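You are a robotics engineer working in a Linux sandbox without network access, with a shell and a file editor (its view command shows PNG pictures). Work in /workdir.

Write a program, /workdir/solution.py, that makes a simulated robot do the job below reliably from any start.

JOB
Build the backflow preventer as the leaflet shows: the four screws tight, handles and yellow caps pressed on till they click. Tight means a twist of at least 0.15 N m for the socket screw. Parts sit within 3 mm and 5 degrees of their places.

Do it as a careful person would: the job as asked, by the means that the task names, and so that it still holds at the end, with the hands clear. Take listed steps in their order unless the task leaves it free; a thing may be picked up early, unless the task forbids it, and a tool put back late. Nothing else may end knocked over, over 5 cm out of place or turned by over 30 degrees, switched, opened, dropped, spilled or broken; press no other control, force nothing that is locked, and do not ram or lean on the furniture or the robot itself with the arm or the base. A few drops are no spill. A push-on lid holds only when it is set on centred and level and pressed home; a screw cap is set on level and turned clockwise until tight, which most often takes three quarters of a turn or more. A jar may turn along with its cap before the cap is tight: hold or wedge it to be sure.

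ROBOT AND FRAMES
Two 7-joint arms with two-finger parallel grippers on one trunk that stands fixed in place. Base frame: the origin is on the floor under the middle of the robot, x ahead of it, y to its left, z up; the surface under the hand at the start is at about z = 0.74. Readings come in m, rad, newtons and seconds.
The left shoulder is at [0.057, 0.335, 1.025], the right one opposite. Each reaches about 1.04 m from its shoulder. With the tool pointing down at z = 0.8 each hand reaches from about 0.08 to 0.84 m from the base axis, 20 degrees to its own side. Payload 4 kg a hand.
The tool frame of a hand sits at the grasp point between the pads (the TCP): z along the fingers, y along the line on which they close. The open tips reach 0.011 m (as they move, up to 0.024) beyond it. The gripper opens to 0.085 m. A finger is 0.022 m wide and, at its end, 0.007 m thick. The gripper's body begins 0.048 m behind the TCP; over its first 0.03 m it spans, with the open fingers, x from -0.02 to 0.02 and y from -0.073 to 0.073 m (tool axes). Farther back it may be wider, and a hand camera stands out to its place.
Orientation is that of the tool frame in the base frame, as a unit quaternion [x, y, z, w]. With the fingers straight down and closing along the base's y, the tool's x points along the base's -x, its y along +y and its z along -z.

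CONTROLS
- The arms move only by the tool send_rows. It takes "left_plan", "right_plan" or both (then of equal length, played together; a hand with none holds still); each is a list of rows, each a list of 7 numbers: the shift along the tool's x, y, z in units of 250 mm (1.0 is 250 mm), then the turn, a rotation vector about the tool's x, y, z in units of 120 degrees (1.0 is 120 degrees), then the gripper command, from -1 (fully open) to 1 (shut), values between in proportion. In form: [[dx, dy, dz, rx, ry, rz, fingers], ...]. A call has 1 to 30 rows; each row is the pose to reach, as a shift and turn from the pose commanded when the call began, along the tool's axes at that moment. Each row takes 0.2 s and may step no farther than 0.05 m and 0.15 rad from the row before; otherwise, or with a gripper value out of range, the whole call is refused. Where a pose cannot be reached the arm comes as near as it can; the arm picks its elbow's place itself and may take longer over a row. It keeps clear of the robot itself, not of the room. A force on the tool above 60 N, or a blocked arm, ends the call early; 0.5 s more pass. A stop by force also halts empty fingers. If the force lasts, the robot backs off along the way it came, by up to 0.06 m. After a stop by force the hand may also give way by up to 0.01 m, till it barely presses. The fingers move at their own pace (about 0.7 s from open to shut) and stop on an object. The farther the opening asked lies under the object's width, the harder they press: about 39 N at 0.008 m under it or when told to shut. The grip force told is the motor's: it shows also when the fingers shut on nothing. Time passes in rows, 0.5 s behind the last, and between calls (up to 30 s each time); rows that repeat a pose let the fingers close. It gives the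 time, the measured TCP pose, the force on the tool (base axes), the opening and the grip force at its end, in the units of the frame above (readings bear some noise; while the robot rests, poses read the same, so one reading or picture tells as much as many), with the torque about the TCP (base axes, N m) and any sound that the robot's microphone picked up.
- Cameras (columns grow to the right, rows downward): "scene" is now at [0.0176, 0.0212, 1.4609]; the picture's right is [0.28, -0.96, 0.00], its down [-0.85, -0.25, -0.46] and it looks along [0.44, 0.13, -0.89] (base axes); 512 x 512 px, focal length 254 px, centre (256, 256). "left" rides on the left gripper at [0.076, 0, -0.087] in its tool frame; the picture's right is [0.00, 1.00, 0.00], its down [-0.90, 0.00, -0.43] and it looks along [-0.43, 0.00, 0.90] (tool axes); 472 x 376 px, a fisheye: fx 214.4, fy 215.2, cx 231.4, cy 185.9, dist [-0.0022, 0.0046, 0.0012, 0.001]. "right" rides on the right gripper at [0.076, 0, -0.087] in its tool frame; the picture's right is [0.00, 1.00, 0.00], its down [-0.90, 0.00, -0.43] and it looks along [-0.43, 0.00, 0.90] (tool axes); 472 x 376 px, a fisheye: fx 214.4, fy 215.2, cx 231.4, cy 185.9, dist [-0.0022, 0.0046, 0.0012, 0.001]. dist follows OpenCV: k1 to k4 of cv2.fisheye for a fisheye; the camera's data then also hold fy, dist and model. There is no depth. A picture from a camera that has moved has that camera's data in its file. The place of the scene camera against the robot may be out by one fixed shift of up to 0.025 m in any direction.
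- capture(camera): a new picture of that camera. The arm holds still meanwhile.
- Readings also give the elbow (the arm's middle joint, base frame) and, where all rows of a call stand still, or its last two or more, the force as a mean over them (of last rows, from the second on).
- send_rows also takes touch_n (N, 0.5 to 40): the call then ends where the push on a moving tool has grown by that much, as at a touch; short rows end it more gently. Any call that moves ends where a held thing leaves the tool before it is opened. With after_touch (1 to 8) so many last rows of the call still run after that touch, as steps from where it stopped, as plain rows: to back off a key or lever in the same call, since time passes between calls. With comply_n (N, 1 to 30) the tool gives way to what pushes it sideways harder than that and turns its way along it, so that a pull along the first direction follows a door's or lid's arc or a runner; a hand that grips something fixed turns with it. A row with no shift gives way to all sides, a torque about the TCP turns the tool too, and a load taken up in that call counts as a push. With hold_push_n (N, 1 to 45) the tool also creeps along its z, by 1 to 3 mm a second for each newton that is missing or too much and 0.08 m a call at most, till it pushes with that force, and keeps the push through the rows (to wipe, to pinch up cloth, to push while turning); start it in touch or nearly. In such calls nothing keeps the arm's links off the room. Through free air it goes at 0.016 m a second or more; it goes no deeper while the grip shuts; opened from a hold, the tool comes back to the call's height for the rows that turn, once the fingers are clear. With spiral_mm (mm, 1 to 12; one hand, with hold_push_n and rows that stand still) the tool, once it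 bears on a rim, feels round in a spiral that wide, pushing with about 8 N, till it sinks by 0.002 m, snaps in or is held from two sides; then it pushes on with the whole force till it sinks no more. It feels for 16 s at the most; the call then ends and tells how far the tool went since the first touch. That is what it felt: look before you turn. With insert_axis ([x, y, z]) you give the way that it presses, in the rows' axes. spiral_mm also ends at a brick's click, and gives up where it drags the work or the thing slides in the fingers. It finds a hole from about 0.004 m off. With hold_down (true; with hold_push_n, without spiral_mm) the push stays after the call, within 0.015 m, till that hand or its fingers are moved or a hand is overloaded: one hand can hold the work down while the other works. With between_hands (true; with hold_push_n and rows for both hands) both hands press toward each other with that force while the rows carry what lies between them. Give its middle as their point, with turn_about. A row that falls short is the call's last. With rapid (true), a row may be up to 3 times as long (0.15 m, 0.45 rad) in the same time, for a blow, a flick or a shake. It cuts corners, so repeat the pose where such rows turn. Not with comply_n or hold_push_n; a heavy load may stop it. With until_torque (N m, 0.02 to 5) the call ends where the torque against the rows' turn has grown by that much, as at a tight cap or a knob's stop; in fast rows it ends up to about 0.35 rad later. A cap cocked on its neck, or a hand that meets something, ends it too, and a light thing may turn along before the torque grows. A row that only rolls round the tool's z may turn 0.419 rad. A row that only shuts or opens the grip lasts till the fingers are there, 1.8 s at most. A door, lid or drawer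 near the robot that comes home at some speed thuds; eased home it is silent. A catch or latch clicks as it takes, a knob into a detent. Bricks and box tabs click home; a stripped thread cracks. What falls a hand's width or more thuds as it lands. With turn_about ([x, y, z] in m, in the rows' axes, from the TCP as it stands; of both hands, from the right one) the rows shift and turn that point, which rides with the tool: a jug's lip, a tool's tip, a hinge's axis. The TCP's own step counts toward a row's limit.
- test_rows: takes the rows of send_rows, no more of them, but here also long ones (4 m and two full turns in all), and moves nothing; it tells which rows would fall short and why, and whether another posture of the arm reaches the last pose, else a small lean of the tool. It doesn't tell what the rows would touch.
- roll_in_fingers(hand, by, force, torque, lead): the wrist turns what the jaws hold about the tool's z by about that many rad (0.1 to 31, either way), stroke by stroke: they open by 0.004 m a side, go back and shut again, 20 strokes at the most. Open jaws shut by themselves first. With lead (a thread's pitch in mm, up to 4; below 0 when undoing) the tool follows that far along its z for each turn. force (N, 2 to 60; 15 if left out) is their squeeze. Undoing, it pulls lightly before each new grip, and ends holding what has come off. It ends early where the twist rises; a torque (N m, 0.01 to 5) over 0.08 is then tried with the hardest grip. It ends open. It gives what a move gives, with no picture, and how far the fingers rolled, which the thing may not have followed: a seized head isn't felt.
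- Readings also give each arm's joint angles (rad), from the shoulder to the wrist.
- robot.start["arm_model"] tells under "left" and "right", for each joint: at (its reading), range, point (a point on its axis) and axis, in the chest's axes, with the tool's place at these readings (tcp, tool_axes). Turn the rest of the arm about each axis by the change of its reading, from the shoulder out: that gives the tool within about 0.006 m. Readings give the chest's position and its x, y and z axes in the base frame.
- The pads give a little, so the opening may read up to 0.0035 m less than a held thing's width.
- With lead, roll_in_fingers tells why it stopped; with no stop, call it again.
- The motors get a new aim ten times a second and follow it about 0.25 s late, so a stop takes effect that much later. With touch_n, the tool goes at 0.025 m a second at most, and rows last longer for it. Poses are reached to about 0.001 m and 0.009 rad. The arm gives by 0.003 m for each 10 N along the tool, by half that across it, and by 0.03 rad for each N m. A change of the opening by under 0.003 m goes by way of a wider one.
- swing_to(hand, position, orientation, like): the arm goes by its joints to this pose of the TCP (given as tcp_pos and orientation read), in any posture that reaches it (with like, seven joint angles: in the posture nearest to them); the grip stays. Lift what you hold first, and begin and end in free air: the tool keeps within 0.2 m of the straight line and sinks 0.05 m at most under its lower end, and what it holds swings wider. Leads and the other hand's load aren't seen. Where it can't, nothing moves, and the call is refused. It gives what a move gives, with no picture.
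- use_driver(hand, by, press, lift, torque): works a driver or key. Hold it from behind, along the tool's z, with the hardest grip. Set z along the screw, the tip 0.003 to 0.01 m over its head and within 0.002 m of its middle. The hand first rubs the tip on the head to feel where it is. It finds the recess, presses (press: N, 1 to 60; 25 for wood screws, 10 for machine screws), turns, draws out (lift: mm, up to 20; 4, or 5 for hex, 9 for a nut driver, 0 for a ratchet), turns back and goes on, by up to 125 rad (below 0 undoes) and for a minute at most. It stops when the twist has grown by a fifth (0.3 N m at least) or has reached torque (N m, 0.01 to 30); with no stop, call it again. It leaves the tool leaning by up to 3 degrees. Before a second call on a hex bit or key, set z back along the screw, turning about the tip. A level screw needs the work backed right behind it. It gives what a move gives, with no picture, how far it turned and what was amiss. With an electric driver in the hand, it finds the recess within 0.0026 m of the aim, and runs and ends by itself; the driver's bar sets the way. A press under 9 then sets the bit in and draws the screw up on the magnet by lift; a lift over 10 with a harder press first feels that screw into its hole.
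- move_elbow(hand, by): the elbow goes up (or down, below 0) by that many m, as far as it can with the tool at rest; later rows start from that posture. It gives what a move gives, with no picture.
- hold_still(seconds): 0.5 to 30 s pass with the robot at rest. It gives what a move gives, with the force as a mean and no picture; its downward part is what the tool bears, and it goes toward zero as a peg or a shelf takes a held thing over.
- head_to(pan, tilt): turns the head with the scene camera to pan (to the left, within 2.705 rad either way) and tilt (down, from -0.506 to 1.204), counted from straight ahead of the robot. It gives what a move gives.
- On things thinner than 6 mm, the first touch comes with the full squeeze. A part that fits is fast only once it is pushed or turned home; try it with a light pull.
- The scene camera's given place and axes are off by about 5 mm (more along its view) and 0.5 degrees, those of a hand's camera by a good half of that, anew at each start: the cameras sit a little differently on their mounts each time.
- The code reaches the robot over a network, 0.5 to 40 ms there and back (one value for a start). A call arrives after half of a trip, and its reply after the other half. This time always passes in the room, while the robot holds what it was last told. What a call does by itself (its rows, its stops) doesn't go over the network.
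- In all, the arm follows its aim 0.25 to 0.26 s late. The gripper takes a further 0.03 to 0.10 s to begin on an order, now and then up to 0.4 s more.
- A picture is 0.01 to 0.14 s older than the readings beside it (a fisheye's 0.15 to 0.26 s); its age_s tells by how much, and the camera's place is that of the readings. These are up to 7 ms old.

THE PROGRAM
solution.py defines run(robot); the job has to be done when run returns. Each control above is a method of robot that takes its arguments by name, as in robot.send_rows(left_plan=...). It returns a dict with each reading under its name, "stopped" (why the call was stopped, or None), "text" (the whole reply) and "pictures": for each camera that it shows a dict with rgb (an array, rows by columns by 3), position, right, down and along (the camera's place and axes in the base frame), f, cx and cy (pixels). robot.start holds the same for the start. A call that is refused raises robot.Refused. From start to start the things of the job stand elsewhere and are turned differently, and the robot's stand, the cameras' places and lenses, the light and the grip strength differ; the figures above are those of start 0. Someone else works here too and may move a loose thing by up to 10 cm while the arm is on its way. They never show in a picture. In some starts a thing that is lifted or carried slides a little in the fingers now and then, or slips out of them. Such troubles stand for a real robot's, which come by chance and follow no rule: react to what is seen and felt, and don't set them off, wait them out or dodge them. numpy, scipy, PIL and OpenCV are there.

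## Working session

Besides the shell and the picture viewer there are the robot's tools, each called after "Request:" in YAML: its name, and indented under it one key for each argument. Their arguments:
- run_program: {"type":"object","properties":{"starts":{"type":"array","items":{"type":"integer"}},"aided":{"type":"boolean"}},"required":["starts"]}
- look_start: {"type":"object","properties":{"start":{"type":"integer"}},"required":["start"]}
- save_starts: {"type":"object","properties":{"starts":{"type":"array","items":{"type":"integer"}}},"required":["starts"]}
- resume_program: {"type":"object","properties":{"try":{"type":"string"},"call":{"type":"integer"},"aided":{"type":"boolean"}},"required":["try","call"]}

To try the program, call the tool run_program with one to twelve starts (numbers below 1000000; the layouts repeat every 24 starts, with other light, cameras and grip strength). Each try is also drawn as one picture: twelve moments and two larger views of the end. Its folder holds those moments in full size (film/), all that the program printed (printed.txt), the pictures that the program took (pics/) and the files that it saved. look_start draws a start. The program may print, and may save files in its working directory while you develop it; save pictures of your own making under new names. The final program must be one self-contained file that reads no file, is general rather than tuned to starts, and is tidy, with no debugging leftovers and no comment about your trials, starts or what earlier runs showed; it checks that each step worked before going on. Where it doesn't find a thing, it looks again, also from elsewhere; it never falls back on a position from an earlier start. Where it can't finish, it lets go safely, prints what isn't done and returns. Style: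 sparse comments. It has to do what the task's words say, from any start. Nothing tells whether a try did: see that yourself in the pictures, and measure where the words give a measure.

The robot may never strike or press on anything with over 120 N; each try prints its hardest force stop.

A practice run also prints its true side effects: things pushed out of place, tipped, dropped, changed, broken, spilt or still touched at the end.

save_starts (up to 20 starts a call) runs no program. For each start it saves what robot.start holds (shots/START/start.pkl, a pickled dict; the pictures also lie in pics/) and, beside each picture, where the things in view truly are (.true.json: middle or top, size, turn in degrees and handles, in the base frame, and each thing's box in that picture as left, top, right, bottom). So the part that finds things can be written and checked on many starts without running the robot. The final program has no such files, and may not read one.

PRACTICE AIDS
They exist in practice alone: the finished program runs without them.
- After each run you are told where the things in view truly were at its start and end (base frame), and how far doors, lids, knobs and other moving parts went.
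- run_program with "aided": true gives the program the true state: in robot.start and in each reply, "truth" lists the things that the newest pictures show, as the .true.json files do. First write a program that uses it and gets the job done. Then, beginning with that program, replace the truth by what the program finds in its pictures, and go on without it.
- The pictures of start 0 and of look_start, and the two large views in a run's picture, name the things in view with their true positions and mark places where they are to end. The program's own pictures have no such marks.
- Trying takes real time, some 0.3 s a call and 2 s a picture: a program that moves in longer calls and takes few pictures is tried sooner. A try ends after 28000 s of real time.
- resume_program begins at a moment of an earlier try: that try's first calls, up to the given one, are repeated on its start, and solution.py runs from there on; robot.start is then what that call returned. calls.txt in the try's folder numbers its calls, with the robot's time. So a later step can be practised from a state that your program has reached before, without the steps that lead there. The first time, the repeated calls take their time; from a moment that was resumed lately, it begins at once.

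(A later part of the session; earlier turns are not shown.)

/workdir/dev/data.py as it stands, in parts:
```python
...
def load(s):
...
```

```bash
cd /workdir && sed -n 420,806p src/g_job.py
```

```text
        around = bench.surroundings(rough.pose)
        for turn in (-2.1, -0.7, 0.7, 2.1):
            option = best_view(self.arms, rough, turn, bench.built(), around, self.arm)
            if option.cost < 25:
                option.arm.aim_fingers(OPEN)
                self.travel(option.arm, option.grasp)
                views.append(option.arm.look())
        found = bench.find_exactly(views, rough) if views else None
        log('EXAMINED', rough.kind.name, len(views), found and (found.middle, found.pose[:3, 2]), truth(self, rough))  #D
        return found

    def search(self, kind):
        """Looks over the bench and the body for parts of this kind that have fallen or been moved."""
        bench = self.bench
        for offset in OFFSETS:
            if bench.lacks(kind) and kind is BLOCK:
                bench.take_stock(self.sweep(offset), [kind])
            elif bench.lacks(kind):
                for rough in bench.find_lost(self.sweep(offset), kind)[:3]:
                    log('SIGHTING', kind.name, '%.2f' % rough.score, rough.middle, rough.pose[:3, 2])  #D
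                    if bench.lacks(kind):
                        bench.add_found(self.examine(rough))
        if bench.lacks(kind):
            raise Lost(f"a {kind.name} was not found")

    def look_closely(self, part):
        """Finds a standing part anew in a picture from close by; returns how it has moved."""
        if part.examined:
            return np.eye(4)
        view, built = self.arm.look(), self.bench.built()
        if hidden(part.spots, view.eye, built) > 0.5:
            log('   close look: hidden')  #D
            return np.eye(4)
        seen = refine([view], part.kind, part.pose, (6, 4, 3, 2, 1.5), built)
        log('   close look', '%.2f' % seen.score, (seen.pose - part.pose)[:2, 3], '%.1f' % np.degrees(heading(seen.pose) - heading(part.pose)))  #D
        if seen.score < 0.25 or distance(seen.pose, part.pose) > 4:
            self.bench.loose.remove(part)
            raise Failed(f"the {part.kind.name} is not where it was")
        moved, part.pose = seen.pose @ inverse(part.pose), seen.pose
        return moved

    # -- one part

    def approach(self, part, option, gap):
        """Brings the hand before the part; returns the grasp as a close look corrects it."""
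        self.use(option.arm)
        option.arm.aim_fingers(gap)
        self.travel(option.arm, option.grasp @ at(z=-LOOK_BACK))
        return self.look_closely(part) @ option.grasp

    def close_on(self, part, option, grasp):
        arm = self.arm
        try:
            self.feel_along(between(arm.pose, grasp, 5))
            arm.align(grasp, (0, 0, 20), 0.8)
            arm.fingers(0)
            if not -4.5 < arm.gap - option.width < 2:
                log('   gap', arm.gap)  #D
                arm.fingers(option.width + option.margin)
                arm.move(grasp @ at(z=-LOOK_BACK), 8)
                raise Failed(f"the fingers missed the {part.kind.name}")
        except Failed:
            self.bench.loose.remove(part)
            self.bench.failures.append(grasp)
            raise

    def pick(self, part, option):
        arm = option.arm
        grasp = self.approach(part, option, option.width + option.margin)
        self.close_on(part, option, grasp)
        held = inverse(arm.pose) @ part.pose
        held[1, 3] -= apply(held, part.kind.middle)[1]
        arm.load = Load(part, held, option.width)
        self.bench.loose.remove(part)
        if part.kind.rest and abs(part.pose[2, 3] - self.bench.table[2, 3] - part.kind.rest) < 3:
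            self.bench.clutter = np.vstack([self.bench.clutter, part.points])
        lifted = shifted(arm.pose, 3 * UP)
        arm.follow([lifted] + between(lifted, grasp @ inverse(option.grasp) @ option.leave, 8), 0)

    def carry(self, place, lift, doubt=False):
        """Takes the held part to lift above place; returns the tool's pose that has it in place."""
        arm, load = self.arm, self.arm.load
        if doubt and load.part.kind is KEY:
            self.sight_key()
        self.travel(arm, shifted(place @ inverse(load.held), lift * UP))
        slid = find_slide(arm.look(), arm.pose, load) if doubt and load.part.kind is not KEY else None
        if slid is not None:
            log('SLID')  #D
            load.held = slid
            way = way_down(load.part.kind, place @ inverse(slid))
            cost = self.bench.surroundings(place).cost(hand_shape(load.width + 7), way) + posture_cost(arm, way[:2])
            if cost == math.inf:
                raise Failed(f"the {load.part.kind.name} has slid in the fingers")
            arm.move(shifted(way[0], lift * UP), 5)
        return place @ inverse(load.held)

    def release(self):
        arm = self.arm
        arm.relax()
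        load, arm.load = arm.load, None
        arm.fingers(load.width + 7)
        arm.level(arm.pose[2, 3] + 45, 6, 2)

    def set_down(self, place):
        part = self.arm.load.part
        self.arm.touch_down(shifted(self.carry(place, 20), -8 * UP), 2)
        self.release()
        self.bench.add_found(self.examine(Part(part.kind, place)))

    def insert(self, place):
        kind = self.arm.load.part.kind
        if not any(self.probe(place, self.carry(place, kind.hover + 8, doubt), probes)
                   for doubt, probes in ((False, NEAR), (True, NEAR + FAR))):
            raise Failed(f"the {kind.name} does not go in")
        self.release()

    def probe(self, place, release, probes):
        """Lowers the held part, feeling round for the way wherever it meets a rim; tells whether it got home."""
        arm, load, kind = self.arm, self.arm.load, self.arm.load.part.kind
        tips = apply(inverse(load.held), [(x, 0, fingertip(load.width)) for x in (-11, 11)])
        overhang = max(0, -tips[:, 2].min())
        arm.heard = ""

        def height():
            return (arm.pose @ load.held)[2, 3] - place[2, 3]

        def push(line, start, end, force):
            lifts = np.linspace(start, end, math.ceil((start - end) / 1.5) + 1)
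            arm.follow([shifted(line, lift * UP) for lift in lifts], 1, touch_n=force)
            log('   push %.1f' % height(), ((arm.pose @ load.held) - place)[:2, 3], arm.force, arm.heard)  #D

        def home(line):
            if not kind.clicks:
                push(line, height() - 1, -5, 6)
                return height() < 1 + overhang
            for depth, force in ((-5, 15), (-9, 25)):
                if "snap" not in arm.heard and height() > depth + 2 and (force < 20 or height() < 4):
                    push(line, height() - 1, depth, force)
                    arm.call(self.robot.hold_still, seconds=0.5)
            return "snap" in arm.heard

        arm.move(shifted(release, (kind.entry + 2) * UP), 5, touch_n=5, settle=0)
        barrier = max(kind.entry, height() - 2.5)
        for aside in apply(at(yaw=heading(release)), probes):
            line = shifted(release, aside)
            push(line, barrier + 1.5, barrier - 2.4, 4)
            if height() < barrier - 1.2 or "snap" in arm.heard:
                if home(line):
                    return True
                barrier = height()
            elif height() > barrier + 0.7:
                barrier = height()
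        arm.relax()
        arm.level(arm.pose[2, 3] + kind.hover + 8 - height(), 4)
        return False

    def drag(self, part, option):
        arm = option.arm
        press = self.approach(part, option, option.width)
        self.bench.loose.remove(part)
        self.bench.failures.append(press)
        self.feel_along(between(arm.pose, shifted(press, 3 * UP), 5))
        arm.touch_down(shifted(press, -4 * UP), 1)
        shift = (option.release - option.grasp)[:3, 3]
        down = shifted(press, (arm.pose[2, 3] - press[2, 3] - 1.3) * UP)
        arm.follow([down] + between(down, shifted(down, shift), 3), 0)
        arm.level(arm.pose[2, 3] + 6)
        arm.move(arm.pose @ at(z=-LOOK_BACK), 10)
        self.bench.add_found(self.examine(Part(part.kind, shifted(part.pose, 0.7 * shift))))

    def confirm(self, part):
        """Checks by sight that a part which went home by feel has stayed there."""
        view, built = self.arm.look(), self.bench.built()
        rise = fit([view], part.kind.shape, lambda n: part.pose @ at(*n), [0.3, 0.3, 4], (5, 3, 2, 1.5), built)[2]
        points, tangents = view.outline(part.kind.shape, part.pose, built)
        match = view.agreement(*view.trace(part.pose @ at(z=rise), points, tangents)).mean() if len(points) else 0
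        log('   inspect', part.kind.name, '%.2f %.1f' % (match, rise))  #D
        if match < 0.2 or rise > 3:
            seen = self.examine(part)
            if seen and not seen.sits_at(part.pose, 2):
                self.bench.add_found(seen)
                raise Failed(f"the {part.kind.name} is not in its place")

    def advance(self, part, place, option):
        """Takes a part to a place on the body or the bench; with no place, out of its corner."""
        kind = part.kind
        log('PLAN', kind.name, option.arm.side, 'cost %.1f' % option.cost, 'tilt %.2f' % lean(option.grasp), 'w %.0f+%.0f' % (option.width, option.margin), (inverse(self.bench.body) @ part.pose)[:3, 3], '->', place if place is None else (inverse(self.bench.body) @ place)[:3, 3], 'tilt %.2f' % lean(option.release))  #D
        if place is None:
            return self.drag(part, option)
        self.pick(part, option)
        turn = heading(inverse(place) @ option.release @ self.arm.load.held)
        place = place @ at(yaw=turn if kind.round else PI * round(turn / PI))
        if place[2, 2] < 0.99 or place[2, 3] < self.bench.table[2, 3] + 30:
            return self.set_down(place)
        self.insert(place)
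        part.pose = place
        if not kind.clicks:
            self.confirm(part)
        self.bench.fitted.append(part)

    def let_go(self):
        """Puts back what the hand still holds, and lifts the hand clear."""
        arm = self.arm
        for _ in range(2):
            with suppress(Failed):
                arm.relax()
                if arm.load and arm.load.part.kind is KEY:
                    self.insert(arm.load.part.pose)
                elif arm.load:
                    self.set_down(arm.load.part.pose)
        if arm.load:
            arm.touch_down(shifted(arm.pose, -200 * UP), 5)
            self.release()
        self.rise()

    def persist(self, step, *arguments, tries=3):
        for left in reversed(range(tries)):
            try:
                return step(*arguments)
            except Failed as trouble:
                log('TROUBLE', trouble)  #D
                self.bench.mishap = self.arm.pose[:3, 3]
                self.let_go()
                if not left or isinstance(trouble, Lost):
                    raise

    def fit_next(self, kind):
        """Fits one part, after as many searches and moves on the bench as that takes."""
        bench = self.bench
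        count = bench.needed(kind)
        for _ in range(6):
            self.search(kind)
            if bench.needed(kind) == count:
                self.advance(*bench.plan(kind, self.arm))
            if bench.needed(kind) < count:
                return
        raise Failed(f"a {kind.name} could not be fitted")

    # -- screws

    def take_head(self, screw):
        arm, start = self.bench.driving_pose(screw, self.arm)
        log('HEAD', arm.side, 'tilt %.2f' % lean(start), start[:3, 3])  #D
        self.use(arm)
        arm.aim_fingers(19)
        self.travel(arm, shifted(start, 20 * UP))
        self.feel_along(between(arm.pose, start, 5))
        return start

    def twist(self, start, torque):
        """One stroke of the fingers; tells whether the screw resisted with this torque."""
        arm = self.arm
        arm.align(start, (0, 0, 20), 0.8)
        arm.fingers(0)
        gripped = arm.gap > 9
        if gripped:
            arm.roll(STROKE, until_torque=torque)
        resisted = bool(arm.stopped)
        log('   twist', torque, resisted, arm.torque[2], arm.reply[arm.side + '_grip_force'])  #D
        arm.fingers(19)
        if not gripped:
            raise Failed("the fingers missed a screw's head")
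        arm.move(start, settle=0)
        return resisted

    def run_down(self, screw):
        start, lead = self.take_head(screw), PITCH * STROKE / (2 * PI)
        seated = self.bench.body[2, 3] + SEATED
        while screw.pose[2, 3] > seated + lead:
            self.arm.align(start, (0, 0, 20), 0.8)
            self.arm.ratchet(3, STROKE, lead)
            screw.pose, start = shifted(screw.pose, -3 * lead * UP), shifted(start, -3 * lead * UP)
        if not any(self.twist(start, SNUG) for _ in range(15)):
            raise Failed("a screw does not come down")
        screw.pose[2, 3] = seated
        log('   snug', true_screw(self, screw))  #D

    def tighten_by_hand(self, screw):
        start = self.take_head(screw)
        tight = any(self.twist(start, TIGHT) for _ in range(3))
        log('   by hand', tight, true_screw(self, screw))  #D
        return tight

    def take_key(self, screws):
        self.search(BLOCK)
        block = self.bench.stock(BLOCK)[0]
        key = block.pose @ KEY_PLACE
        option = self.bench.key_hold(key, screws)
        arm, hold = option.arm, option.grasp
        log('KEY', arm.side, 'cost %.1f' % option.cost, 'tilt %.2f' % lean(hold))  #D
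        self.approach(block, replace(option, grasp=key @ hold), option.width + option.margin)
        key = block.pose @ KEY_PLACE
        x, y, yaw = fit([arm.look()], KEY_BAR, lambda n: key @ at(n[0], n[1], 0, n[2]) @ BAR_ON_KEY, [3, 3, 0.05],
                        (5, 4, 3, 2, 1.5))
        log('   bar', np.array([x, y, np.degrees(yaw)]), key[:3, 3])  #D
        key = key @ at(x, y, 0, yaw)
        self.close_on(block, option, key @ hold)
        key = key @ at(yaw=heading(hold))
        held = inverse(arm.pose) @ key
        held[1, 3] -= (held @ BAR_ON_KEY)[1, 3]
        arm.load = Load(Part(KEY, key), held, option.width)
        arm.move(shifted(arm.pose, 48 * UP), 4)

    def sight_key(self):
        """Shows the held key to the other hand's camera, to find how it lies in the fingers."""
        arm, load = self.arm, self.arm.load
        other = next(other for other in self.arms if other is not arm)
        station = at(480, 0, self.bench.table[2, 3] + CRUISE, PI)
        self.travel(arm, station @ inverse(load.held))
        other.aim_fingers(OPEN)
        other.glide(station @ tool((0, 110 * arm.sign, 110), -arm.sign * PI / 2, 0.9))
        view = other.look().without([(Shape(jaws(arm.gap)), arm.pose)])
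        other.glide(other.rest_pose())
        load.held = find_key(view, arm.pose, load.held)

    def key_stroke(self, line, head):
        """Sets the key on the head and turns it under a light push. Tells whether it dropped in and the screw
        resisted; None if the head was not felt."""
        arm, held = self.arm, self.arm.load.held

        def tip():
            return (arm.pose @ held)[:3, 3]

        arm.move(shifted(line, (tip()[2] - head) * UP), 10, settle=0)
        arm.touch_down(shifted(line, -8 * UP), 1.5)
        met = tip()[2] - head
        if not -6 < met < 2.5:
            log('   key missed', '%.1f' % met, arm.force)  #D
            return None
        arm.move(shifted(arm.pose, -1.5 * UP), settle=0)
        arm.follow([turned(arm.pose, tip(), -turn * UP) for turn in np.linspace(0, KEY_STROKE, 15)[1:]], 1,
                   until_torque=KEY_TIGHT)
        resisted, end = bool(arm.stopped), tip()[2] - head
        log('   key', '%.1f %.1f' % (met, end), (tip() - (line @ held)[:3, 3])[:2], arm.force, resisted, '%.2f' % wrapped(heading(line) - heading(arm.pose)), arm.torque[2])  #D
        eased = turned(arm.pose, tip(), 0.09 * UP)
        arm.follow([eased, eased, shifted(eased, 4 * UP), shifted(eased, (7 - end) * UP)], 0)
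        return resisted and end < -2

    def turn_key(self, screw):
        start = key_on(self.arm, screw) @ at(yaw=KEY_STROKE / 2)
        for doubt, probes in ((False, NEAR[:4]), (True, NEAR[:6]), (True, NEAR), (True, NEAR)):
            line = self.carry(start, 18, doubt)
            for aside in apply(at(yaw=heading(line)), probes):
                tight = self.key_stroke(shifted(line, aside), start[2, 3])
                if tight:
                    return log('   key tight', true_screw(self, screw))  #D
                    return
                if tight is None:
                    break
        raise Failed("a screw did not come tight")

    def tighten_with_key(self, screws):
        self.take_key(screws)
        for screw in screws:
            self.turn_key(screw)
        self.insert(self.arm.load.part.pose)

    def tighten(self):
        bench = self.bench
        screws = [min((part for part in bench.fitted if part.kind.shape is SCREW),
                      key=lambda part: distance(part.pose, bench.body @ at(*hole))) for hole in SCREW_HOLES]
        for screw in screws:
            self.persist(self.run_down, screw)
        if not all(self.persist(self.tighten_by_hand, screw) for screw in screws):
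            self.persist(self.tighten_with_key, screws)

    def build(self):
        self.survey()
        for move in self.bench.early_moves():
            with suppress(Failed):
                self.persist(self.advance, *move, tries=1)
        for kind in KINDS.values():
            while self.bench.needed(kind):
                self.persist(self.fit_next, kind, tries=5)
            if kind.shape is SCREW:
                self.tighten()


def run(robot):
    job = Job(robot)
    try:
        job.build()
    except Failed as trouble:
        left = [kind.name for kind in KINDS.values() if not job.bench or job.bench.needed(kind)]
        print(f"Not done: {trouble}. Still to fit: {', '.join(left) or 'nothing'}.")
    with suppress(Failed):
        job.use(None)
```

```bash
cd /workdir && cat dev/debug.py && cat dev/lg2.sh && cat dev/drop.py | head -150 && for s in 4 6 7 8 10 11 20; do echo "== $s"; grep -n -i "short\|meet" runs/029_start$s/log.txt | head -8 | cut -c1-420; done
```

```text
import pickle, time, traceback, builtins
np.set_printoptions(precision=2, suppress=True, linewidth=170)
_LOGF = open('log.txt', 'w')
_CLOCK = [0.0, 0]; _T0 = time.time()
def log(*a):
    builtins.print('%6.1f #%d' % tuple(_CLOCK), *a, *['@%d' % (time.time() - _T0)] * (a[0] in ('PLAN', 'SIGHTING', 'EXAMINED', 'TROUBLE', 'HEAD', 'KEY')), file=_LOGF, flush=True)
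def extra(rep):
    return ' | '.join(l for l in rep['text'].split('\n') if l and not l.startswith(('time','left_','right_','chest','head','left joints','right joints')))
class Spy:
    def __init__(s, robot):
        s.r = robot; s.start = robot.start; s.Refused = robot.Refused; s.f = open('calls.pkl', 'wb')
        pickle.dump(('start', {}, robot.start), s.f)
    def __getattr__(s, name):
        def call(**kw):
            try: rep = getattr(s.r, name)(**kw)
            except s.Refused as e:
                log('REFUSED', name, e); pickle.dump((name, kw, str(e)), s.f); s.f.flush(); raise
            _CLOCK[0] = rep.get('time', _CLOCK[0]); _CLOCK[1] += 1
            pickle.dump((name, kw, rep), s.f); s.f.flush()
            if name != 'capture':
                side = kw.get('hand') or ('left' if 'left_plan' in kw else 'right')
                if side + '_tcp_pos' in rep:
                    opts = {k: v for k, v in kw.items() if 'plan' not in k and k not in ('hand', 'position', 'orientation', 'like')}
                    log('    .', name, side[0], len(kw.get(side + '_plan', ())), opts or '', np.array(rep[side + '_tcp_pos']) * 1000, 'gap %.1f' % (rep[side + '_finger_gap'] * 1000),
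                        'grip', rep[side + '_grip_force'], 'F', rep[side + '_ft_force'], 'T', rep[side + '_ft_torque'], 'q', np.array(rep[side + '_joint angles']), extra(rep)[:600])
            else: log('    . capture', kw['camera'])
            return rep
        return call
_run = run
def run(robot):
    try: _run(Spy(robot))
    except BaseException:
        log(traceback.format_exc()); raise
def true_screw(job, screw):
    rep = job.robot.capture(camera=job.arm.side)
    for t in rep.get('truth', ()):
        if t['name'] == 'socket screw' and np.linalg.norm(np.array(t['centre'][:2]) * 1000 - screw.pose[:2, 3]) < 8:
            return t['yaw'], t['centre'][2]
_NAMES = {'check seat':'seat','check poppet':'poppet','cover gasket':'gasket','domed cover':'cover','socket screw':'screw','wing handle':'handle','test cap':'cap'}
def truth(job, rough):
    rep = job.robot.capture(camera=job.arm.side)
    ts = [t for t in rep.get('truth', ()) if _NAMES.get(t['name']) == rough.kind.name]
    t = min(ts, key=lambda t: np.linalg.norm(np.array(t['centre']) * 1000 - rough.middle), default=None)
    return t and 'TRUE %s' % {k: v for k, v in t.items() if k not in ('name', 'box', 'handles')}
grep -v '    \. ' runs/$1/log.txt | grep -v '   found\|   push\| body \| flange \|calibrated\|   sightings' | sed -e "s/array(\[ */[/g" -e "s/\])/]/g" -e "s/'size': \[[^]]*\], //" -e "s/'foot_top_z.*//" -e "s/'centre': //" -e "s/  */ /g" -e "s/ #[0-9]*//" | cut -c1-${2:-170}


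TABLE_ = [([0.4373, 0.1421, 1.0472, 0.4069, -0.214, 1.0987], 'E,handle,handle,cap,cap,cap,seat*,seat*', 20), ([0.4486, 0.3075, 1.1049, 0.4542, -0.0697, 1.0557], 'gasket,cover,screw,screw,K15/0/0.02,cap*,handle*', 1), ([0.5325, 0.1085, 1.0073, 0.4454, -0.3114, 1.0435], 'gasket,cover,screw,screw,K-4/2/-0.055,handle*,cap*', 5), ([0.4581, 0.3568, 1.0627, 0.5369, -0.0827, 1.0075], 'gasket,cover,screw,screw,K0/0/0,cap*,screw*', 3), ([0.4223, 0.1818, 1.0774, 0.5098, -0.188, 1.0061], 'gasket,coverU,screw*,cap*,screw*', 7), ([0.5127, 0.1803, 1.0394, 0.4279, -0.1677, 1.1101], 'seat*,gasket,coverS,handle*,screw*', 4), ([0.4435, 0.121, 1.062, 0.445, -0.3122, 1.0442], 'E,seat,seat,poppet*,cap*,handle*', 2), ([0.4494, 0.0979, 1.0496, 0.4114, -0.2057, 1.0885], 'gasket*,coverS,screw*,cap*', 6), ([0.4269, 0.1707, 1.0848, 0.5132, -0.179, 1.0116], 'E,gasket*,cover*,cap*,screw*', 8), ([0.5104, 0.1862, 1.042, 0.4116, -0.2054, 1.0921], 'E,seat*,seat,poppet*,handle*,poppet*', 9), ([0.4521, 0.084, 1.0839, 0.447, -0.3092, 1.0689], 'E,gasket,coverU,screw*,handle*', 10), ([0.4468, 0.3091, 1.1026, 0.4321, -0.1574, 1.0754], 'gasket,cover*,screw*,handle*,cap*', 11)]
SEED_ = 100
_send = Arm.send
DROP = [None]
def send(self, rows, **options):
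    if self.load and DROP[0] is not None:
        if DROP[0] < len(rows) and not options:
            k, DROP[0], load, self.load = DROP[0], None, self.load, None
            self.command, shut = float(max(1 - 2 * (load.width + 8) / OPEN, -1)), self.command
            plan = [[*map(float, row), shut if i < k else self.command] for i, row in enumerate(rows[:k + 3])]
            self.call(self.robot.send_rows, **{self.side + "_plan": plan})
            log('DROPPED', load.part.kind.name, (self.pose @ load.held)[:3, 3])
            self.fingers(load.width + 8)
            raise Failed('dropped')
        DROP[0] = max(DROP[0] - len(rows), 0)
    _send(self, rows, **options)
Arm.send = send
SLIDE_ = [np.eye(4)]
_key_hold, _take_key, _insert = Bench.key_hold, Job.take_key, Job.insert
def key_hold(self, key, screws):
    o = _key_hold(self, key, screws)
    return replace(o, grasp=o.grasp @ SLIDE_[0])
def take_key(self, screws):
    _take_key(self, screws); load = self.arm.load
    log('TRUE HELD', load.held[:3, 3], load.held[:3, 2], self.arm.gap); load.held = SLIDE_[0] @ load.held; log('BELIEF', load.held[:3, 3], load.held[:3, 2])
    SLIDE_[0] = np.eye(4)
def insert(self, place):
    load = self.arm.load
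    if load.part.kind is KEY and len(SLIDE_) > 1:
        load.held = SLIDE_.pop() @ load.held; log('BELIEF', load.held[:3, 3], load.held[:3, 2])
    _insert(self, place)
Bench.key_hold, Job.take_key, Job.insert = key_hold, take_key, insert
def topple(self, how):
    bench, kind = self.bench, KINDS['cover']; part = bench.stock(kind)[0]
    stances = [spin(x=s * 1.7) if how == 'U' else spin(y=s * 1.4) for s in (1, -1)]
    stances = [shifted(s, -kind.shape.lowest(s) * UP) for s in stances]
    picks = bench.grasps(part, kind.grips + kind.side_grips, (14, 7)); choices = []
    for stance in stances:
        good = best_grips(picks, 16, lambda g: setting_cost(kind, g, stance))
        for spot in bench.free_spots(part):
            around = bench.surroundings(spot, part)
            for k in range(6):
                place = spot @ at(yaw=k * PI / 6) @ stance
                choices.append((place, combine(picks, releases(self.arms, kind, place, around, good), None, extra=around.cost(kind.shape, [spot @ at(z=1, yaw=k * PI / 6)]))))
    place, option = best_choice(choices)
    if option.cost < math.inf: self.persist(self.advance, part, place, option, tries=1)
    else: log('NO TOPPLE')
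def build(self):
    here = np.array(list(self.robot.start['left_tcp_pos']) + list(self.robot.start['right_tcp_pos']))
    _, todo, s = min(TABLE_, key=lambda t: np.linalg.norm(here - t[0]))
    rng = np.random.default_rng(s + SEED_)
    self.survey()
    for item in todo.split(','):
        try:
            if item == 'T': self.tighten(); continue
            if item == 'E':
                for move in self.bench.early_moves():
                    with suppress(Failed):
                        self.persist(self.advance, *move, tries=1)
                continue
            if item[0] == 'K':
                log('ITEM', item)
                x, z, p = map(float, item[1:].split('/')); SLIDE_[:] = [at(x, 0, z) @ spin(y=p), at(-5, 0, 1) @ spin(y=-0.04)]
                screws = [p for p in self.bench.fitted if p.kind.shape is SCREW]
                for screw in screws: self.persist(self.run_down, screw)
                self.persist(self.tighten_with_key, screws, tries=2); log('DONE', item); continue
            kind = KINDS[item.strip('*!US')]
            if item[-1] in 'US': topple(self, item[-1])
            if '!' in item:
                part = min(self.bench.stock(kind), key=lambda p: distance(p.pose, self.bench.table))
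                self.bench.fitted += [Part(kind, p) for p in self.bench.open_places(kind)[1:]]
                self.bench.loose = [p for p in self.bench.loose if p is part or p.kind is not kind]
            DROP[0] = int(rng.integers(3, 21)) if '*' in item else None
            log('ITEM', item, DROP[0])
            self.persist(self.fit_next, kind, tries=3)
            log('DONE', item)
        except Failed as trouble:
            log('GAVE UP', item, trouble); print('GAVE UP', item, trouble)
        if _CLOCK[0] > 850: break
Job.build = build
== 4
210: 337.7 #148     . send_rows r 12 {'touch_n': 7} [291.7 289.3 866.9] gap 85.2 grip 0.0 F [-0.8, 0.5, 0.2] T [-0.02, 0.04, 0.03] q [ 1.45  0.92 -0.18  1.34  1.13  1.04 -2.03] right hand out of reach, approached as far as the arm can: row 5 (row 5: the arm would meet the other arm; short by 0.007 m and 0.0 rad)
211: 338.4 #149     . send_rows r 4 {'touch_n': 7} [291.8 289.3 867.1] gap 85.2 grip 0.2 F [0.1, 0.1, 0.5] T [0.01, 0.01, -0.04] q [ 1.45  0.92 -0.18  1.34  1.13  1.04 -2.02] right hand out of reach, approached as far as the arm can: row 1 (row 1: the arm would meet the other arm; short by 0.03 m and 0.0 rad)
212: 339.2 #150     . send_rows r 4 {'touch_n': 7} [291.8 289.4 867.2] gap 85.2 grip 0.1 F [0.1, 0.1, 0.7] T [0.03, -0.03, -0.02] q [ 1.45  0.92 -0.18  1.34  1.13  1.04 -2.02] right hand out of reach, approached as far as the arm can: row 1 (row 1: the arm would meet the other arm; short by 0.03 m and 0.0 rad)
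213: 339.2 #150 TROUBLE the right arm fell short @964
217: 343.1 #153 GAVE UP coverS the right arm fell short
== 6
266: 497.2 #184     . send_rows r 11 {'touch_n': 7} [243.7 278.  906.1] gap 85.1 grip 0.0 F [-0.4, 0.3, 0.0] T [0.01, 0.02, 0.0] q [ 1.64  0.84  0.18  1.21  0.52  1.07 -1.68] right hand out of reach, approached as far as the arm can: row 1 (row 1: the arm would meet the other arm; short by 0.005 m and 0.0 rad)
267: 498.0 #185     . send_rows r 5 {'touch_n': 7} [243.7 278.2 904.4] gap 85.1 grip 0.1 F [-0.7, 0.1, 0.5] T [-0.03, -0.03, -0.01] q [ 1.64  0.84  0.18  1.22  0.52  1.07 -1.68] right hand out of reach, approached as far as the arm can: row 1 (row 1: the arm would meet the other arm; short by 0.03 m and 0.0 rad)
268: 498.7 #186     . send_rows r 5 {'touch_n': 7} [243.7 278.2 904.7] gap 85.1 grip 0.1 F [-0.3, -0.1, 0.8] T [0.01, 0.01, 0.0] q [ 1.64  0.84  0.18  1.22  0.52  1.07 -1.68] right hand out of reach, approached as far as the arm can: row 1 (row 1: the arm would meet the other arm; short by 0.032 m and 0.0 rad)
269: 498.7 #186 TROUBLE the right arm fell short @1650
273: 501.4 #189 GAVE UP coverS the right arm fell short
== 7
116: 186.8 #88     . send_rows r 17  [336.2 231.8 964.5] gap 55.8 grip 26.9 F [-0.2, -0.2, -1.0] T [0.06, 0.02, 0.0] q [1.34 1.09 0.19 0.4  0.26 1.87 1.15] right hand out of reach, approached as far as the arm can: row 12 (row 12: the arm would meet the other arm; short by 0.006 m and 0.07 rad)
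117: 187.6 #89     . send_rows r 5  [336.2 231.9 964.5] gap 55.8 grip 26.4 F [0.5, 0.3, -1.2] T [0.05, -0.04, 0.01] q [1.34 1.09 0.19 0.4  0.26 1.87 1.15] right hand out of reach, approached as far as the arm can: row 1 (row 1: the arm would meet the other arm; short by 0.011 m and 0.14 rad)
118: 188.3 #90     . send_rows r 5  [336.2 231.9 964.5] gap 55.8 grip 26.5 F [0.4, -0.1, -1.0] T [0.01, -0.05, 0.02] q [1.34 1.09 0.19 0.4  0.26 1.87 1.15] right hand out of reach, approached as far as the arm can: row 1 (row 1: the arm would meet the other arm; short by 0.011 m and 0.14 rad)
119: 188.3 #90 TROUBLE the right arm fell short @490
155: 279.6 #118 GAVE UP coverU the right arm fell short
== 8
586:1085.1 #409     . send_rows r 7  [269.1 200.3 915. ] gap 26.9 grip 0.1 F [-0.3, 0.0, -0.2] T [0.0, -0.03, -0.01] q [1.54 0.89 0.02 1.15 0.67 1.43 1.01] right hand out of reach, approached as far as the arm can: row 6 (row 6: the arm would meet the other arm; short by 0.005 m and 0.105 rad)
587:1085.8 #410     . send_rows r 2  [269.4 200.3 915.2] gap 26.9 grip 0.1 F [-0.1, 0.5, 0.3] T [-0.03, -0.01, -0.01] q [1.54 0.89 0.02 1.15 0.67 1.42 1.01] right hand out of reach, approached as far as the arm can: row 1 (row 1: the arm would meet the other arm; short by 0.005 m and 0.105 rad)
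588:1086.5 #411     . send_rows r 2  [269.4 200.3 915.2] gap 26.9 grip 0.0 F [-0.2, 0.1, 0.5] T [-0.01, 0.0, 0.03] q [1.54 0.89 0.02 1.15 0.67 1.42 1.01] right hand out of reach, approached as far as the arm can: row 1 (row 1: the arm would meet the other arm; short by 0.005 m and 0.122 rad)
589:1086.5 #411 TROUBLE the right arm fell short @2938
593:1091.6 #414     . send_rows r 3  [269.4 200.3 915.2] gap 26.9 grip 0.0 F [0.0, 0.2, -0.3] T [0.03, -0.02, 0.0] q [1.54 0.89 0.02 1.15 0.67 1.42 1.01] right hand out of reach, approached as far as the arm can: row 1 (row 1: the arm would meet the other arm; short by 0.003 m and 0.07 rad)
594:1092.3 #415     . send_rows r 2  [269.4 200.3 915.2] gap 26.9 grip 0.1 F [0.2, 0.3, -0.4] T [0.0, 0.02, 0.0] q [1.54 0.89 0.02 1.15 0.67 1.42 1.01] right hand out of reach, approached as far as the arm can: row 1 (row 1: the arm would meet the other arm; short by 0.005 m and 0.122 rad)
595:1093.0 #416     . send_rows r 2  [269.4 200.3 915.2] gap 26.9 grip 0.0 F [-0.5, -0.5, 0.9] T [-0.02, -0.01, 0.01] q [1.54 0.89 0.02 1.15 0.67 1.42 1.01] right hand out of reach, approached as far as the arm can: row 1 (row 1: the arm would meet the other arm; short by 0.005 m and 0.122 rad)
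596:1093.0 #416 TROUBLE the right arm fell short @2945
== 10
297: 606.5 #220     . send_rows r 20  [187.1 176.3 939.8] gap 56.1 grip 27.2 F [0.6, -0.7, -0.2] T [-0.01, 0.06, 0.01] q [ 1.46  0.88 -0.5   1.26  0.99  1.69  0.72] right hand out of reach, approached as far as the arm can: row 4 (row 4: the arm would meet the other arm; short by 0.006 m and 0.157 rad)
298: 607.2 #221     . send_rows r 30  [187.  176.3 939.9] gap 56.1 grip 26.6 F [-0.1, -0.4, -0.7] T [-0.01, 0.09, -0.02] q [ 1.46  0.88 -0.5   1.26  0.99  1.69  0.72] right hand out of reach, approached as far as the arm can: row 1 (row 1: the arm would meet the other arm; short by 0.003 m and 0.14 rad)
299: 611.0 #222     . send_rows r 25  [238.8 172.1 965.6] gap 56.1 grip 26.2 F [-0.5, -0.5, -0.9] T [-0.03, -0.01, 0.01] q [ 1.04  1.09 -0.99  0.67  0.8   2.05  3.06] right hand out of reach, approached as far as the arm can: row 16 (row 16: joint 6, 7 at its end (1 is at the shoulder); short by 0.002 m and 0.07 rad)
300: 611.0 #222 TROUBLE the right arm fell short @2202
302: 612.8 #224     . send_rows r 3  [238.3 171.  971. ] gap 56.1 grip 26.9 F [0.7, -0.2, -0.3] T [0.05, 0.03, -0.01] q [ 1.04  1.08 -0.99  0.67  0.8   2.06  3.06] right hand out of reach, approached as far as the arm can: row 1 (row 1: joint 6, 7 at its end (1 is at the shoulder); short by 0.007 m and 0.0 rad)
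303: 613.5 #225     . send_rows r 1  [237.4 168.7 979.5] gap 56.1 grip 26.8 F [-0.1, 0.4, -0.4] T [-0.02, -0.01, 0.02] q [ 1.03  1.06 -0.99  0.68  0.79  2.06  3.05] right hand out of reach, approached as far as the arm can: row 1 (row 1: joint 6, 7 at its end (1 is at the shoulder); short by 0.022 m and 0.017 rad)
304: 614.2 #226     . send_rows r 1  [237.1 168.9 982.8] gap 56.1 grip 26.9 F [0.0, -0.1, -0.9] T [0.0, -0.01, -0.01] q [ 1.04  1.05 -0.95  0.67  0.76  2.06  3.07] right hand out of reach, approached as far as the arm can: row 1 (row 1: joint 6, 7 at its end (1 is at the shoulder); short by 0.021 m and 0.017 rad)
306: 616.2 #228     . send_rows r 2  [235.7 167.1 991.4] gap 56.1 grip 26.5 F [0.2, -0.4, -0.7] T [0.02, -0.04, 0.02] q [ 1.04  1.03 -0.95  0.68  0.76  2.06  3.05] right hand out of reach, approached as far as the arm can: row 2 (row 2: joint 6, 7 at its end (1 is at the shoulder); short by 0.011 m and 0.017 rad)
== 11
442: 799.3 #315     . send_rows l 11  [565.9 227.7 915. ] gap 84.8 grip 0.2 F [-0.8, -0.6, 0.0] T [-0.02, -0.02, 0.02] q [ 0.19  0.87 -0.08  1.   -3.06 -1.62 -3.06] left hand out of reach, approached as far as the arm can: row 5 (row 5: joint 5, 7 at its end (1 is at the shoulder); short by 0.001 m and 0.07 rad)
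443: 800.0 #316     . send_rows l 6  [565.8 228.6 915.2] gap 84.8 grip 0.0 F [0.1, -0.4, -0.3] T [0.01, -0.01, 0.02] q [ 0.18  0.87 -0.07  1.   -3.06 -1.62 -3.06] left hand out of reach, approached as far as the arm can: row 1 (row 1: joint 5, 7 at its end (1 is at the shoulder); short by 0.001 m and 0.14 rad)
444: 800.8 #317     . send_rows l 6  [566.5 230.  915.3] gap 84.8 grip 0.0 F [0.5, 1.1, 0.2] T [0.0, 0.03, 0.01] q [ 0.18  0.87 -0.07  0.99 -3.06 -1.63 -3.06] left hand out of reach, approached as far as the arm can: row 1 (row 1: joint 5, 7 at its end (1 is at the shoulder); short by 0.001 m and 0.14 rad)
445: 800.8 #317 TROUBLE the left arm fell short @2383
448: 803.6 #320     . send_rows l 7  [563.2 233.  914.4] gap 84.8 grip 0.0 F [-1.1, 0.3, 0.9] T [-0.05, -0.03, 0.01] q [ 0.17  0.84 -0.08  1.04 -3.06 -1.58 -3.06] left hand out of reach, approached as far as the arm can: row 1 (row 1: joint 5, 7 at its end (1 is at the shoulder); short by 0.023 m and 0.105 rad)
449: 804.3 #321     . send_rows l 7  [559.4 236.8 913.9] gap 84.8 grip 0.0 F [0.3, -0.7, -0.1] T [0.01, -0.01, 0.01] q [ 0.17  0.82 -0.08  1.09 -3.06 -1.55 -3.06] left hand out of reach, approached as far as the arm can: row 1 (row 1: joint 5, 7 at its end (1 is at the shoulder); short by 0.023 m and 0.105 rad)
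450: 805.1 #322     . send_rows l 6  [555.5 239.3 913.1] gap 84.8 grip 0.2 F [-0.4, 0.3, -0.9] T [-0.02, 0.0, 0.03] q [ 0.16  0.8  -0.08  1.13 -3.06 -1.52 -3.06] left hand out of reach, approached as far as the arm can: row 1 (row 1: joint 5, 7 at its end (1 is at the shoulder); short by 0.029 m and 0.122 rad)
451: 805.1 #322 TROUBLE the left arm fell short @2387
== 20
469: 758.9 #341     . send_rows l 19  [529.6  77.9 915.6] gap 45.4 grip 0.1 F [-0.3, 0.3, -0.4] T [0.0, 0.01, 0.02] q [ 1.59  1.56  2.04  1.93 -1.44  1.28 -3.06] left hand out of reach, approached as far as the arm can: row 15 (row 15: joint 7 at its end (1 is at the shoulder); short by 0.001 m and 0.052 rad)
470: 759.8 #342     . send_rows l 4  [530.2  77.5 914.8] gap 45.4 grip 0.0 F [0.9, 0.7, -0.6] T [-0.02, 0.0, 0.03] q [ 1.54  1.65  2.14  1.93 -1.5   1.42 -3.06] left hand out of reach, approached as far as the arm can: row 1 (row 1: joint 7 at its end (1 is at the shoulder); short by 0.003 m and 0.14 rad)
471: 760.5 #343     . send_rows l 4  [530.1  77.5 914.9] gap 45.4 grip 0.1 F [0.1, -0.3, -0.4] T [0.01, -0.02, 0.05] q [ 1.54  1.65  2.14  1.93 -1.5   1.42 -3.06] left hand out of reach, approached as far as the arm can: row 1 (row 1: joint 7 at its end (1 is at the shoulder); short by 0.004 m and 0.14 rad)
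472: 760.5 #343 TROUBLE the left arm fell short @2098
476: 769.3 #346     . send_rows l 5  [530.1  77.5 914.9] gap 45.4 grip 0.0 F [0.5, -0.4, 0.4] T [0.01, 0.0, -0.03] q [ 1.54  1.65  2.14  1.93 -1.5   1.42 -3.06] left hand out of reach, approached as far as the arm can: row 1 (row 1: joint 7 at its end (1 is at the shoulder); short by 0.003 m and 0.105 rad)
477: 770.0 #347     . send_rows l 4  [530.1  77.5 914.9] gap 45.4 grip 0.1 F [0.2, 0.0, -0.2] T [-0.01, -0.01, 0.04] q [ 1.54  1.65  2.14  1.93 -1.5   1.42 -3.06] left hand out of reach, approached as far as the arm can: row 1 (row 1: joint 7 at its end (1 is at the shoulder); short by 0.003 m and 0.14 rad)
478: 770.8 #348     . send_rows l 4  [530.1  77.5 914.9] gap 45.4 grip 0.0 F [-0.9, -0.3, -0.1] T [0.0, 0.0, 0.01] q [ 1.54  1.65  2.14  1.93 -1.5   1.42 -3.06] left hand out of reach, approached as far as the arm can: row 1 (row 1: joint 7 at its end (1 is at the shoulder); short by 0.003 m and 0.14 rad)
479: 770.8 #348 TROUBLE the left arm fell short @2123
```

```bash
cd /workdir && python3 - <<'E'
import pickle,numpy as np
np.set_printoptions(precision=3,suppress=True,linewidth=200)
f=open('runs/029_start4/calls.pkl','rb'); _,_,st=pickle.load(f)
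for s in ('left','right'):
    m=st['arm_model'][s]
    print(s); 
    for k in m: print('  ',k,np.array(m[k]).round(3).tolist())
E
echo; grep -n '    \. ' runs/029_start11/log.txt | sed -n '/ 7[5-9][0-9]\.[0-9] #/p' | sed -e 's/gap.* q / q /' | cut -c1-220 | tail -32
echo; grep -n '    \. ' runs/029_start20/log.txt | sed -n '/ 7[2-5][0-9]\.[0-9] #/p' | sed -e 's/gap.* q / q /' | cut -c1-220 | tail -22
```

```text
left
   at [-0.082, 0.493, -0.662, 1.338, 0.299, 1.41, 2.573]
   range [[-3.054, 3.054], [-2.199, 2.199], [-3.054, 3.054], [0.035, 2.531], [-3.054, 3.054], [-2.042, 2.042], [-3.054, 3.054]]
   point [[0.06, 0.33, -0.128], [0.06, 0.335, 0.0], [0.158, 0.35, 0.185], [0.254, 0.353, 0.373], [0.425, 0.237, 0.341], [0.513, 0.18, 0.324], [0.513, 0.18, 0.157]]
   axis [[0.0, 0.0, -1.0], [-0.082, 0.997, 0.0], [0.471, 0.039, 0.881], [0.475, 0.831, -0.291], [0.832, -0.531, -0.16], [0.538, 0.843, 0.0], [0.0, 0.0, -1.0]]

420: 751.6 #293     . send_rows l 10 {'touch_n': 5} [598.  268.5 765.7]  q [-0.23  0.88 -0.01  2.08 -2.05  0.69 -0.23] 
421: 752.4 #294     . send_rows l 1  [599.3 269.5 766.7]  q [-0.22  0.87 -0.01  2.08 -2.04  0.67 -0.23] 
422: 753.5 #295     . send_rows l 1  [599.3 269.6 766.7]  q [-0.22  0.87 -0.01  2.08 -2.04  0.67 -0.23] 
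423: 755.5 #296     . send_rows l 7  [571.3 291.3 801.1]  q [-0.31  0.77 -0.02  2.16 -1.93  0.67 -0.28] 
424: 757.4 #297     . send_rows l 7  [571.5 291.3 917.9]  q [-0.33  0.47 -0.05  2.1  -1.46  0.62 -0.87] 
425: 762.0 #298     . send_rows l 18  [554.5 221.6 915.2]  q [ 0.96  0.98  0.81  1.25 -3.06 -1.39 -1.93] 
426: 763.8 #299     . move_elbow l 0 {'by': 0.03857170876092323} [554.7 221.5 915.5]  q [ 0.74  0.88  0.32  1.25 -2.71 -1.46 -2.19] 
427: 766.9 #300     . send_rows l 13  [555.6 221.2 786.5]  q [ 0.73  1.07  0.29  1.29 -2.72 -1.25 -2.32] 
428: 770.1 #301     . send_rows l 14 {'touch_n': 4} [554.4 221.2 766.8]  q [ 0.72  1.11  0.28  1.28 -2.72 -1.23 -2.34] stopped in row 13 (left hand): the force on the tool changed by as much as was asked; the commanded p
429: 771.2 #302     . send_rows l 5 {'touch_n': 4} [554.4 221.  766.8]  q [ 0.72  1.11  0.28  1.28 -2.72 -1.23 -2.34] stopped in row 3 (left hand): the force on the tool changed by as much as was asked; the commanded pos
430: 772.3 #303     . hold_still r 0 {'seconds': 0.5} [ 401.  -580.7 1002.2]  q [-0.31  0.33  0.43  1.64 -0.14  1.22  0.15] 
431: 773.2 #304     . send_rows l 1  [554.4 221.  766.7]  q [ 0.73  1.12  0.28  1.28 -2.72 -1.24 -2.35] 
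432: 775.8 #305     . send_rows l 10  [554.5 220.5 811.6]  q [ 0.73  1.04  0.28  1.28 -2.71 -1.3  -2.31] 
433: 777.5 #306     . send_rows l 6  [555.  221.3 915.9]  q [ 0.72  0.88  0.28  1.24 -2.68 -1.47 -2.21] 
434: 779.6 #307     . send_rows l 7  [545.3 219.2 915. ]  q [ 0.43  0.51  0.01  1.7  -2.7  -0.88 -1.54] 
435: 785.2 #308     . send_rows l 12 {'touch_n': 7} [543.5 218.9 798.9]  q [ 0.48  0.7   0.07  1.82 -2.6  -0.58 -1.72] 
436: 785.2 #309     . capture left
437: 787.2 #310     . send_rows l 7  [544.1 219.3 915.1]  q [ 0.43  0.5   0.01  1.71 -2.7  -0.87 -1.54] 
438: 790.0 #311     . send_rows l 11  [564.7 218.1 915.1]  q [ 0.33  0.82 -0.01  1.1  -2.95 -1.52 -2.62] 
439: 795.5 #312     . send_rows l 12 {'touch_n': 7} [563.  218.1 799.2]  q [ 0.29  0.96 -0.07  1.22 -2.9  -1.28 -2.69] 
440: 795.5 #313     . capture left
441: 797.6 #314     . send_rows l 7  [562.8 217.2 914.8]  q [ 0.29  0.82 -0.09  1.1  -2.91 -1.53 -2.64] 
442: 799.3 #315     . send_rows l 11  [565.9 227.7 915. ]  q [ 0.19  0.87 -0.08  1.   -3.06 -1.62 -3.06] left hand out of reach, approached as far as the arm can: row 5 (row 5: joint 5, 7 at its end (1 is at the shoulder

452: 723.8 #333     . send_rows l 11 {'touch_n': 7} [556.4  84.6 814.2]  q [ 0.47  0.89  0.12  1.26 -0.2   1.13 -0.52] 
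453: 723.8 #334     . capture left
454: 725.6 #335     . send_rows l 6  [555.6  84.5 915.8]  q [ 0.47  0.77  0.13  1.14 -0.18  1.36 -0.55] 
455: 728.3 #336     . send_rows l 11  [547.8 110.9 913.9]  q [ 0.44  0.59  0.33  1.58 -0.63  1.01 -1.46] 
456: 731.9 #337     . send_rows l 8 {'touch_n': 7} [547.3 109.6 845.5]  q [ 0.4   0.69  0.28  1.65 -0.7   0.86 -1.34] 
457: 731.9 #338     . capture left
464: 731.9 #339     . capture left
468: 754.4 #340     . send_rows l 4  [545.4 109.5 915.5]  q [ 0.44  0.59  0.32  1.58 -0.62  1.01 -1.46] 
469: 758.9 #341     . send_rows l 19  [529.6  77.9 915.6]  q [ 1.59  1.56  2.04  1.93 -1.44  1.28 -3.06] left hand out of reach, approached as far as the arm can: row 15 (row 15: joint 7 at its end (1 is at the shoulder)
470: 759.8 #342     . send_rows l 4  [530.2  77.5 914.8]  q [ 1.54  1.65  2.14  1.93 -1.5   1.42 -3.06] left hand out of reach, approached as far as the arm can: row 1 (row 1: joint 7 at its end (1 is at the shoulder); sTraceback (most recent call last):
  File "<stdin>", line 7, in <module>
numpy._core._exceptions._UFuncOutputCastingError: Cannot cast ufunc 'multiply' output from dtype('float64') to dtype('bool') with casting rule 'same_kind'
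```

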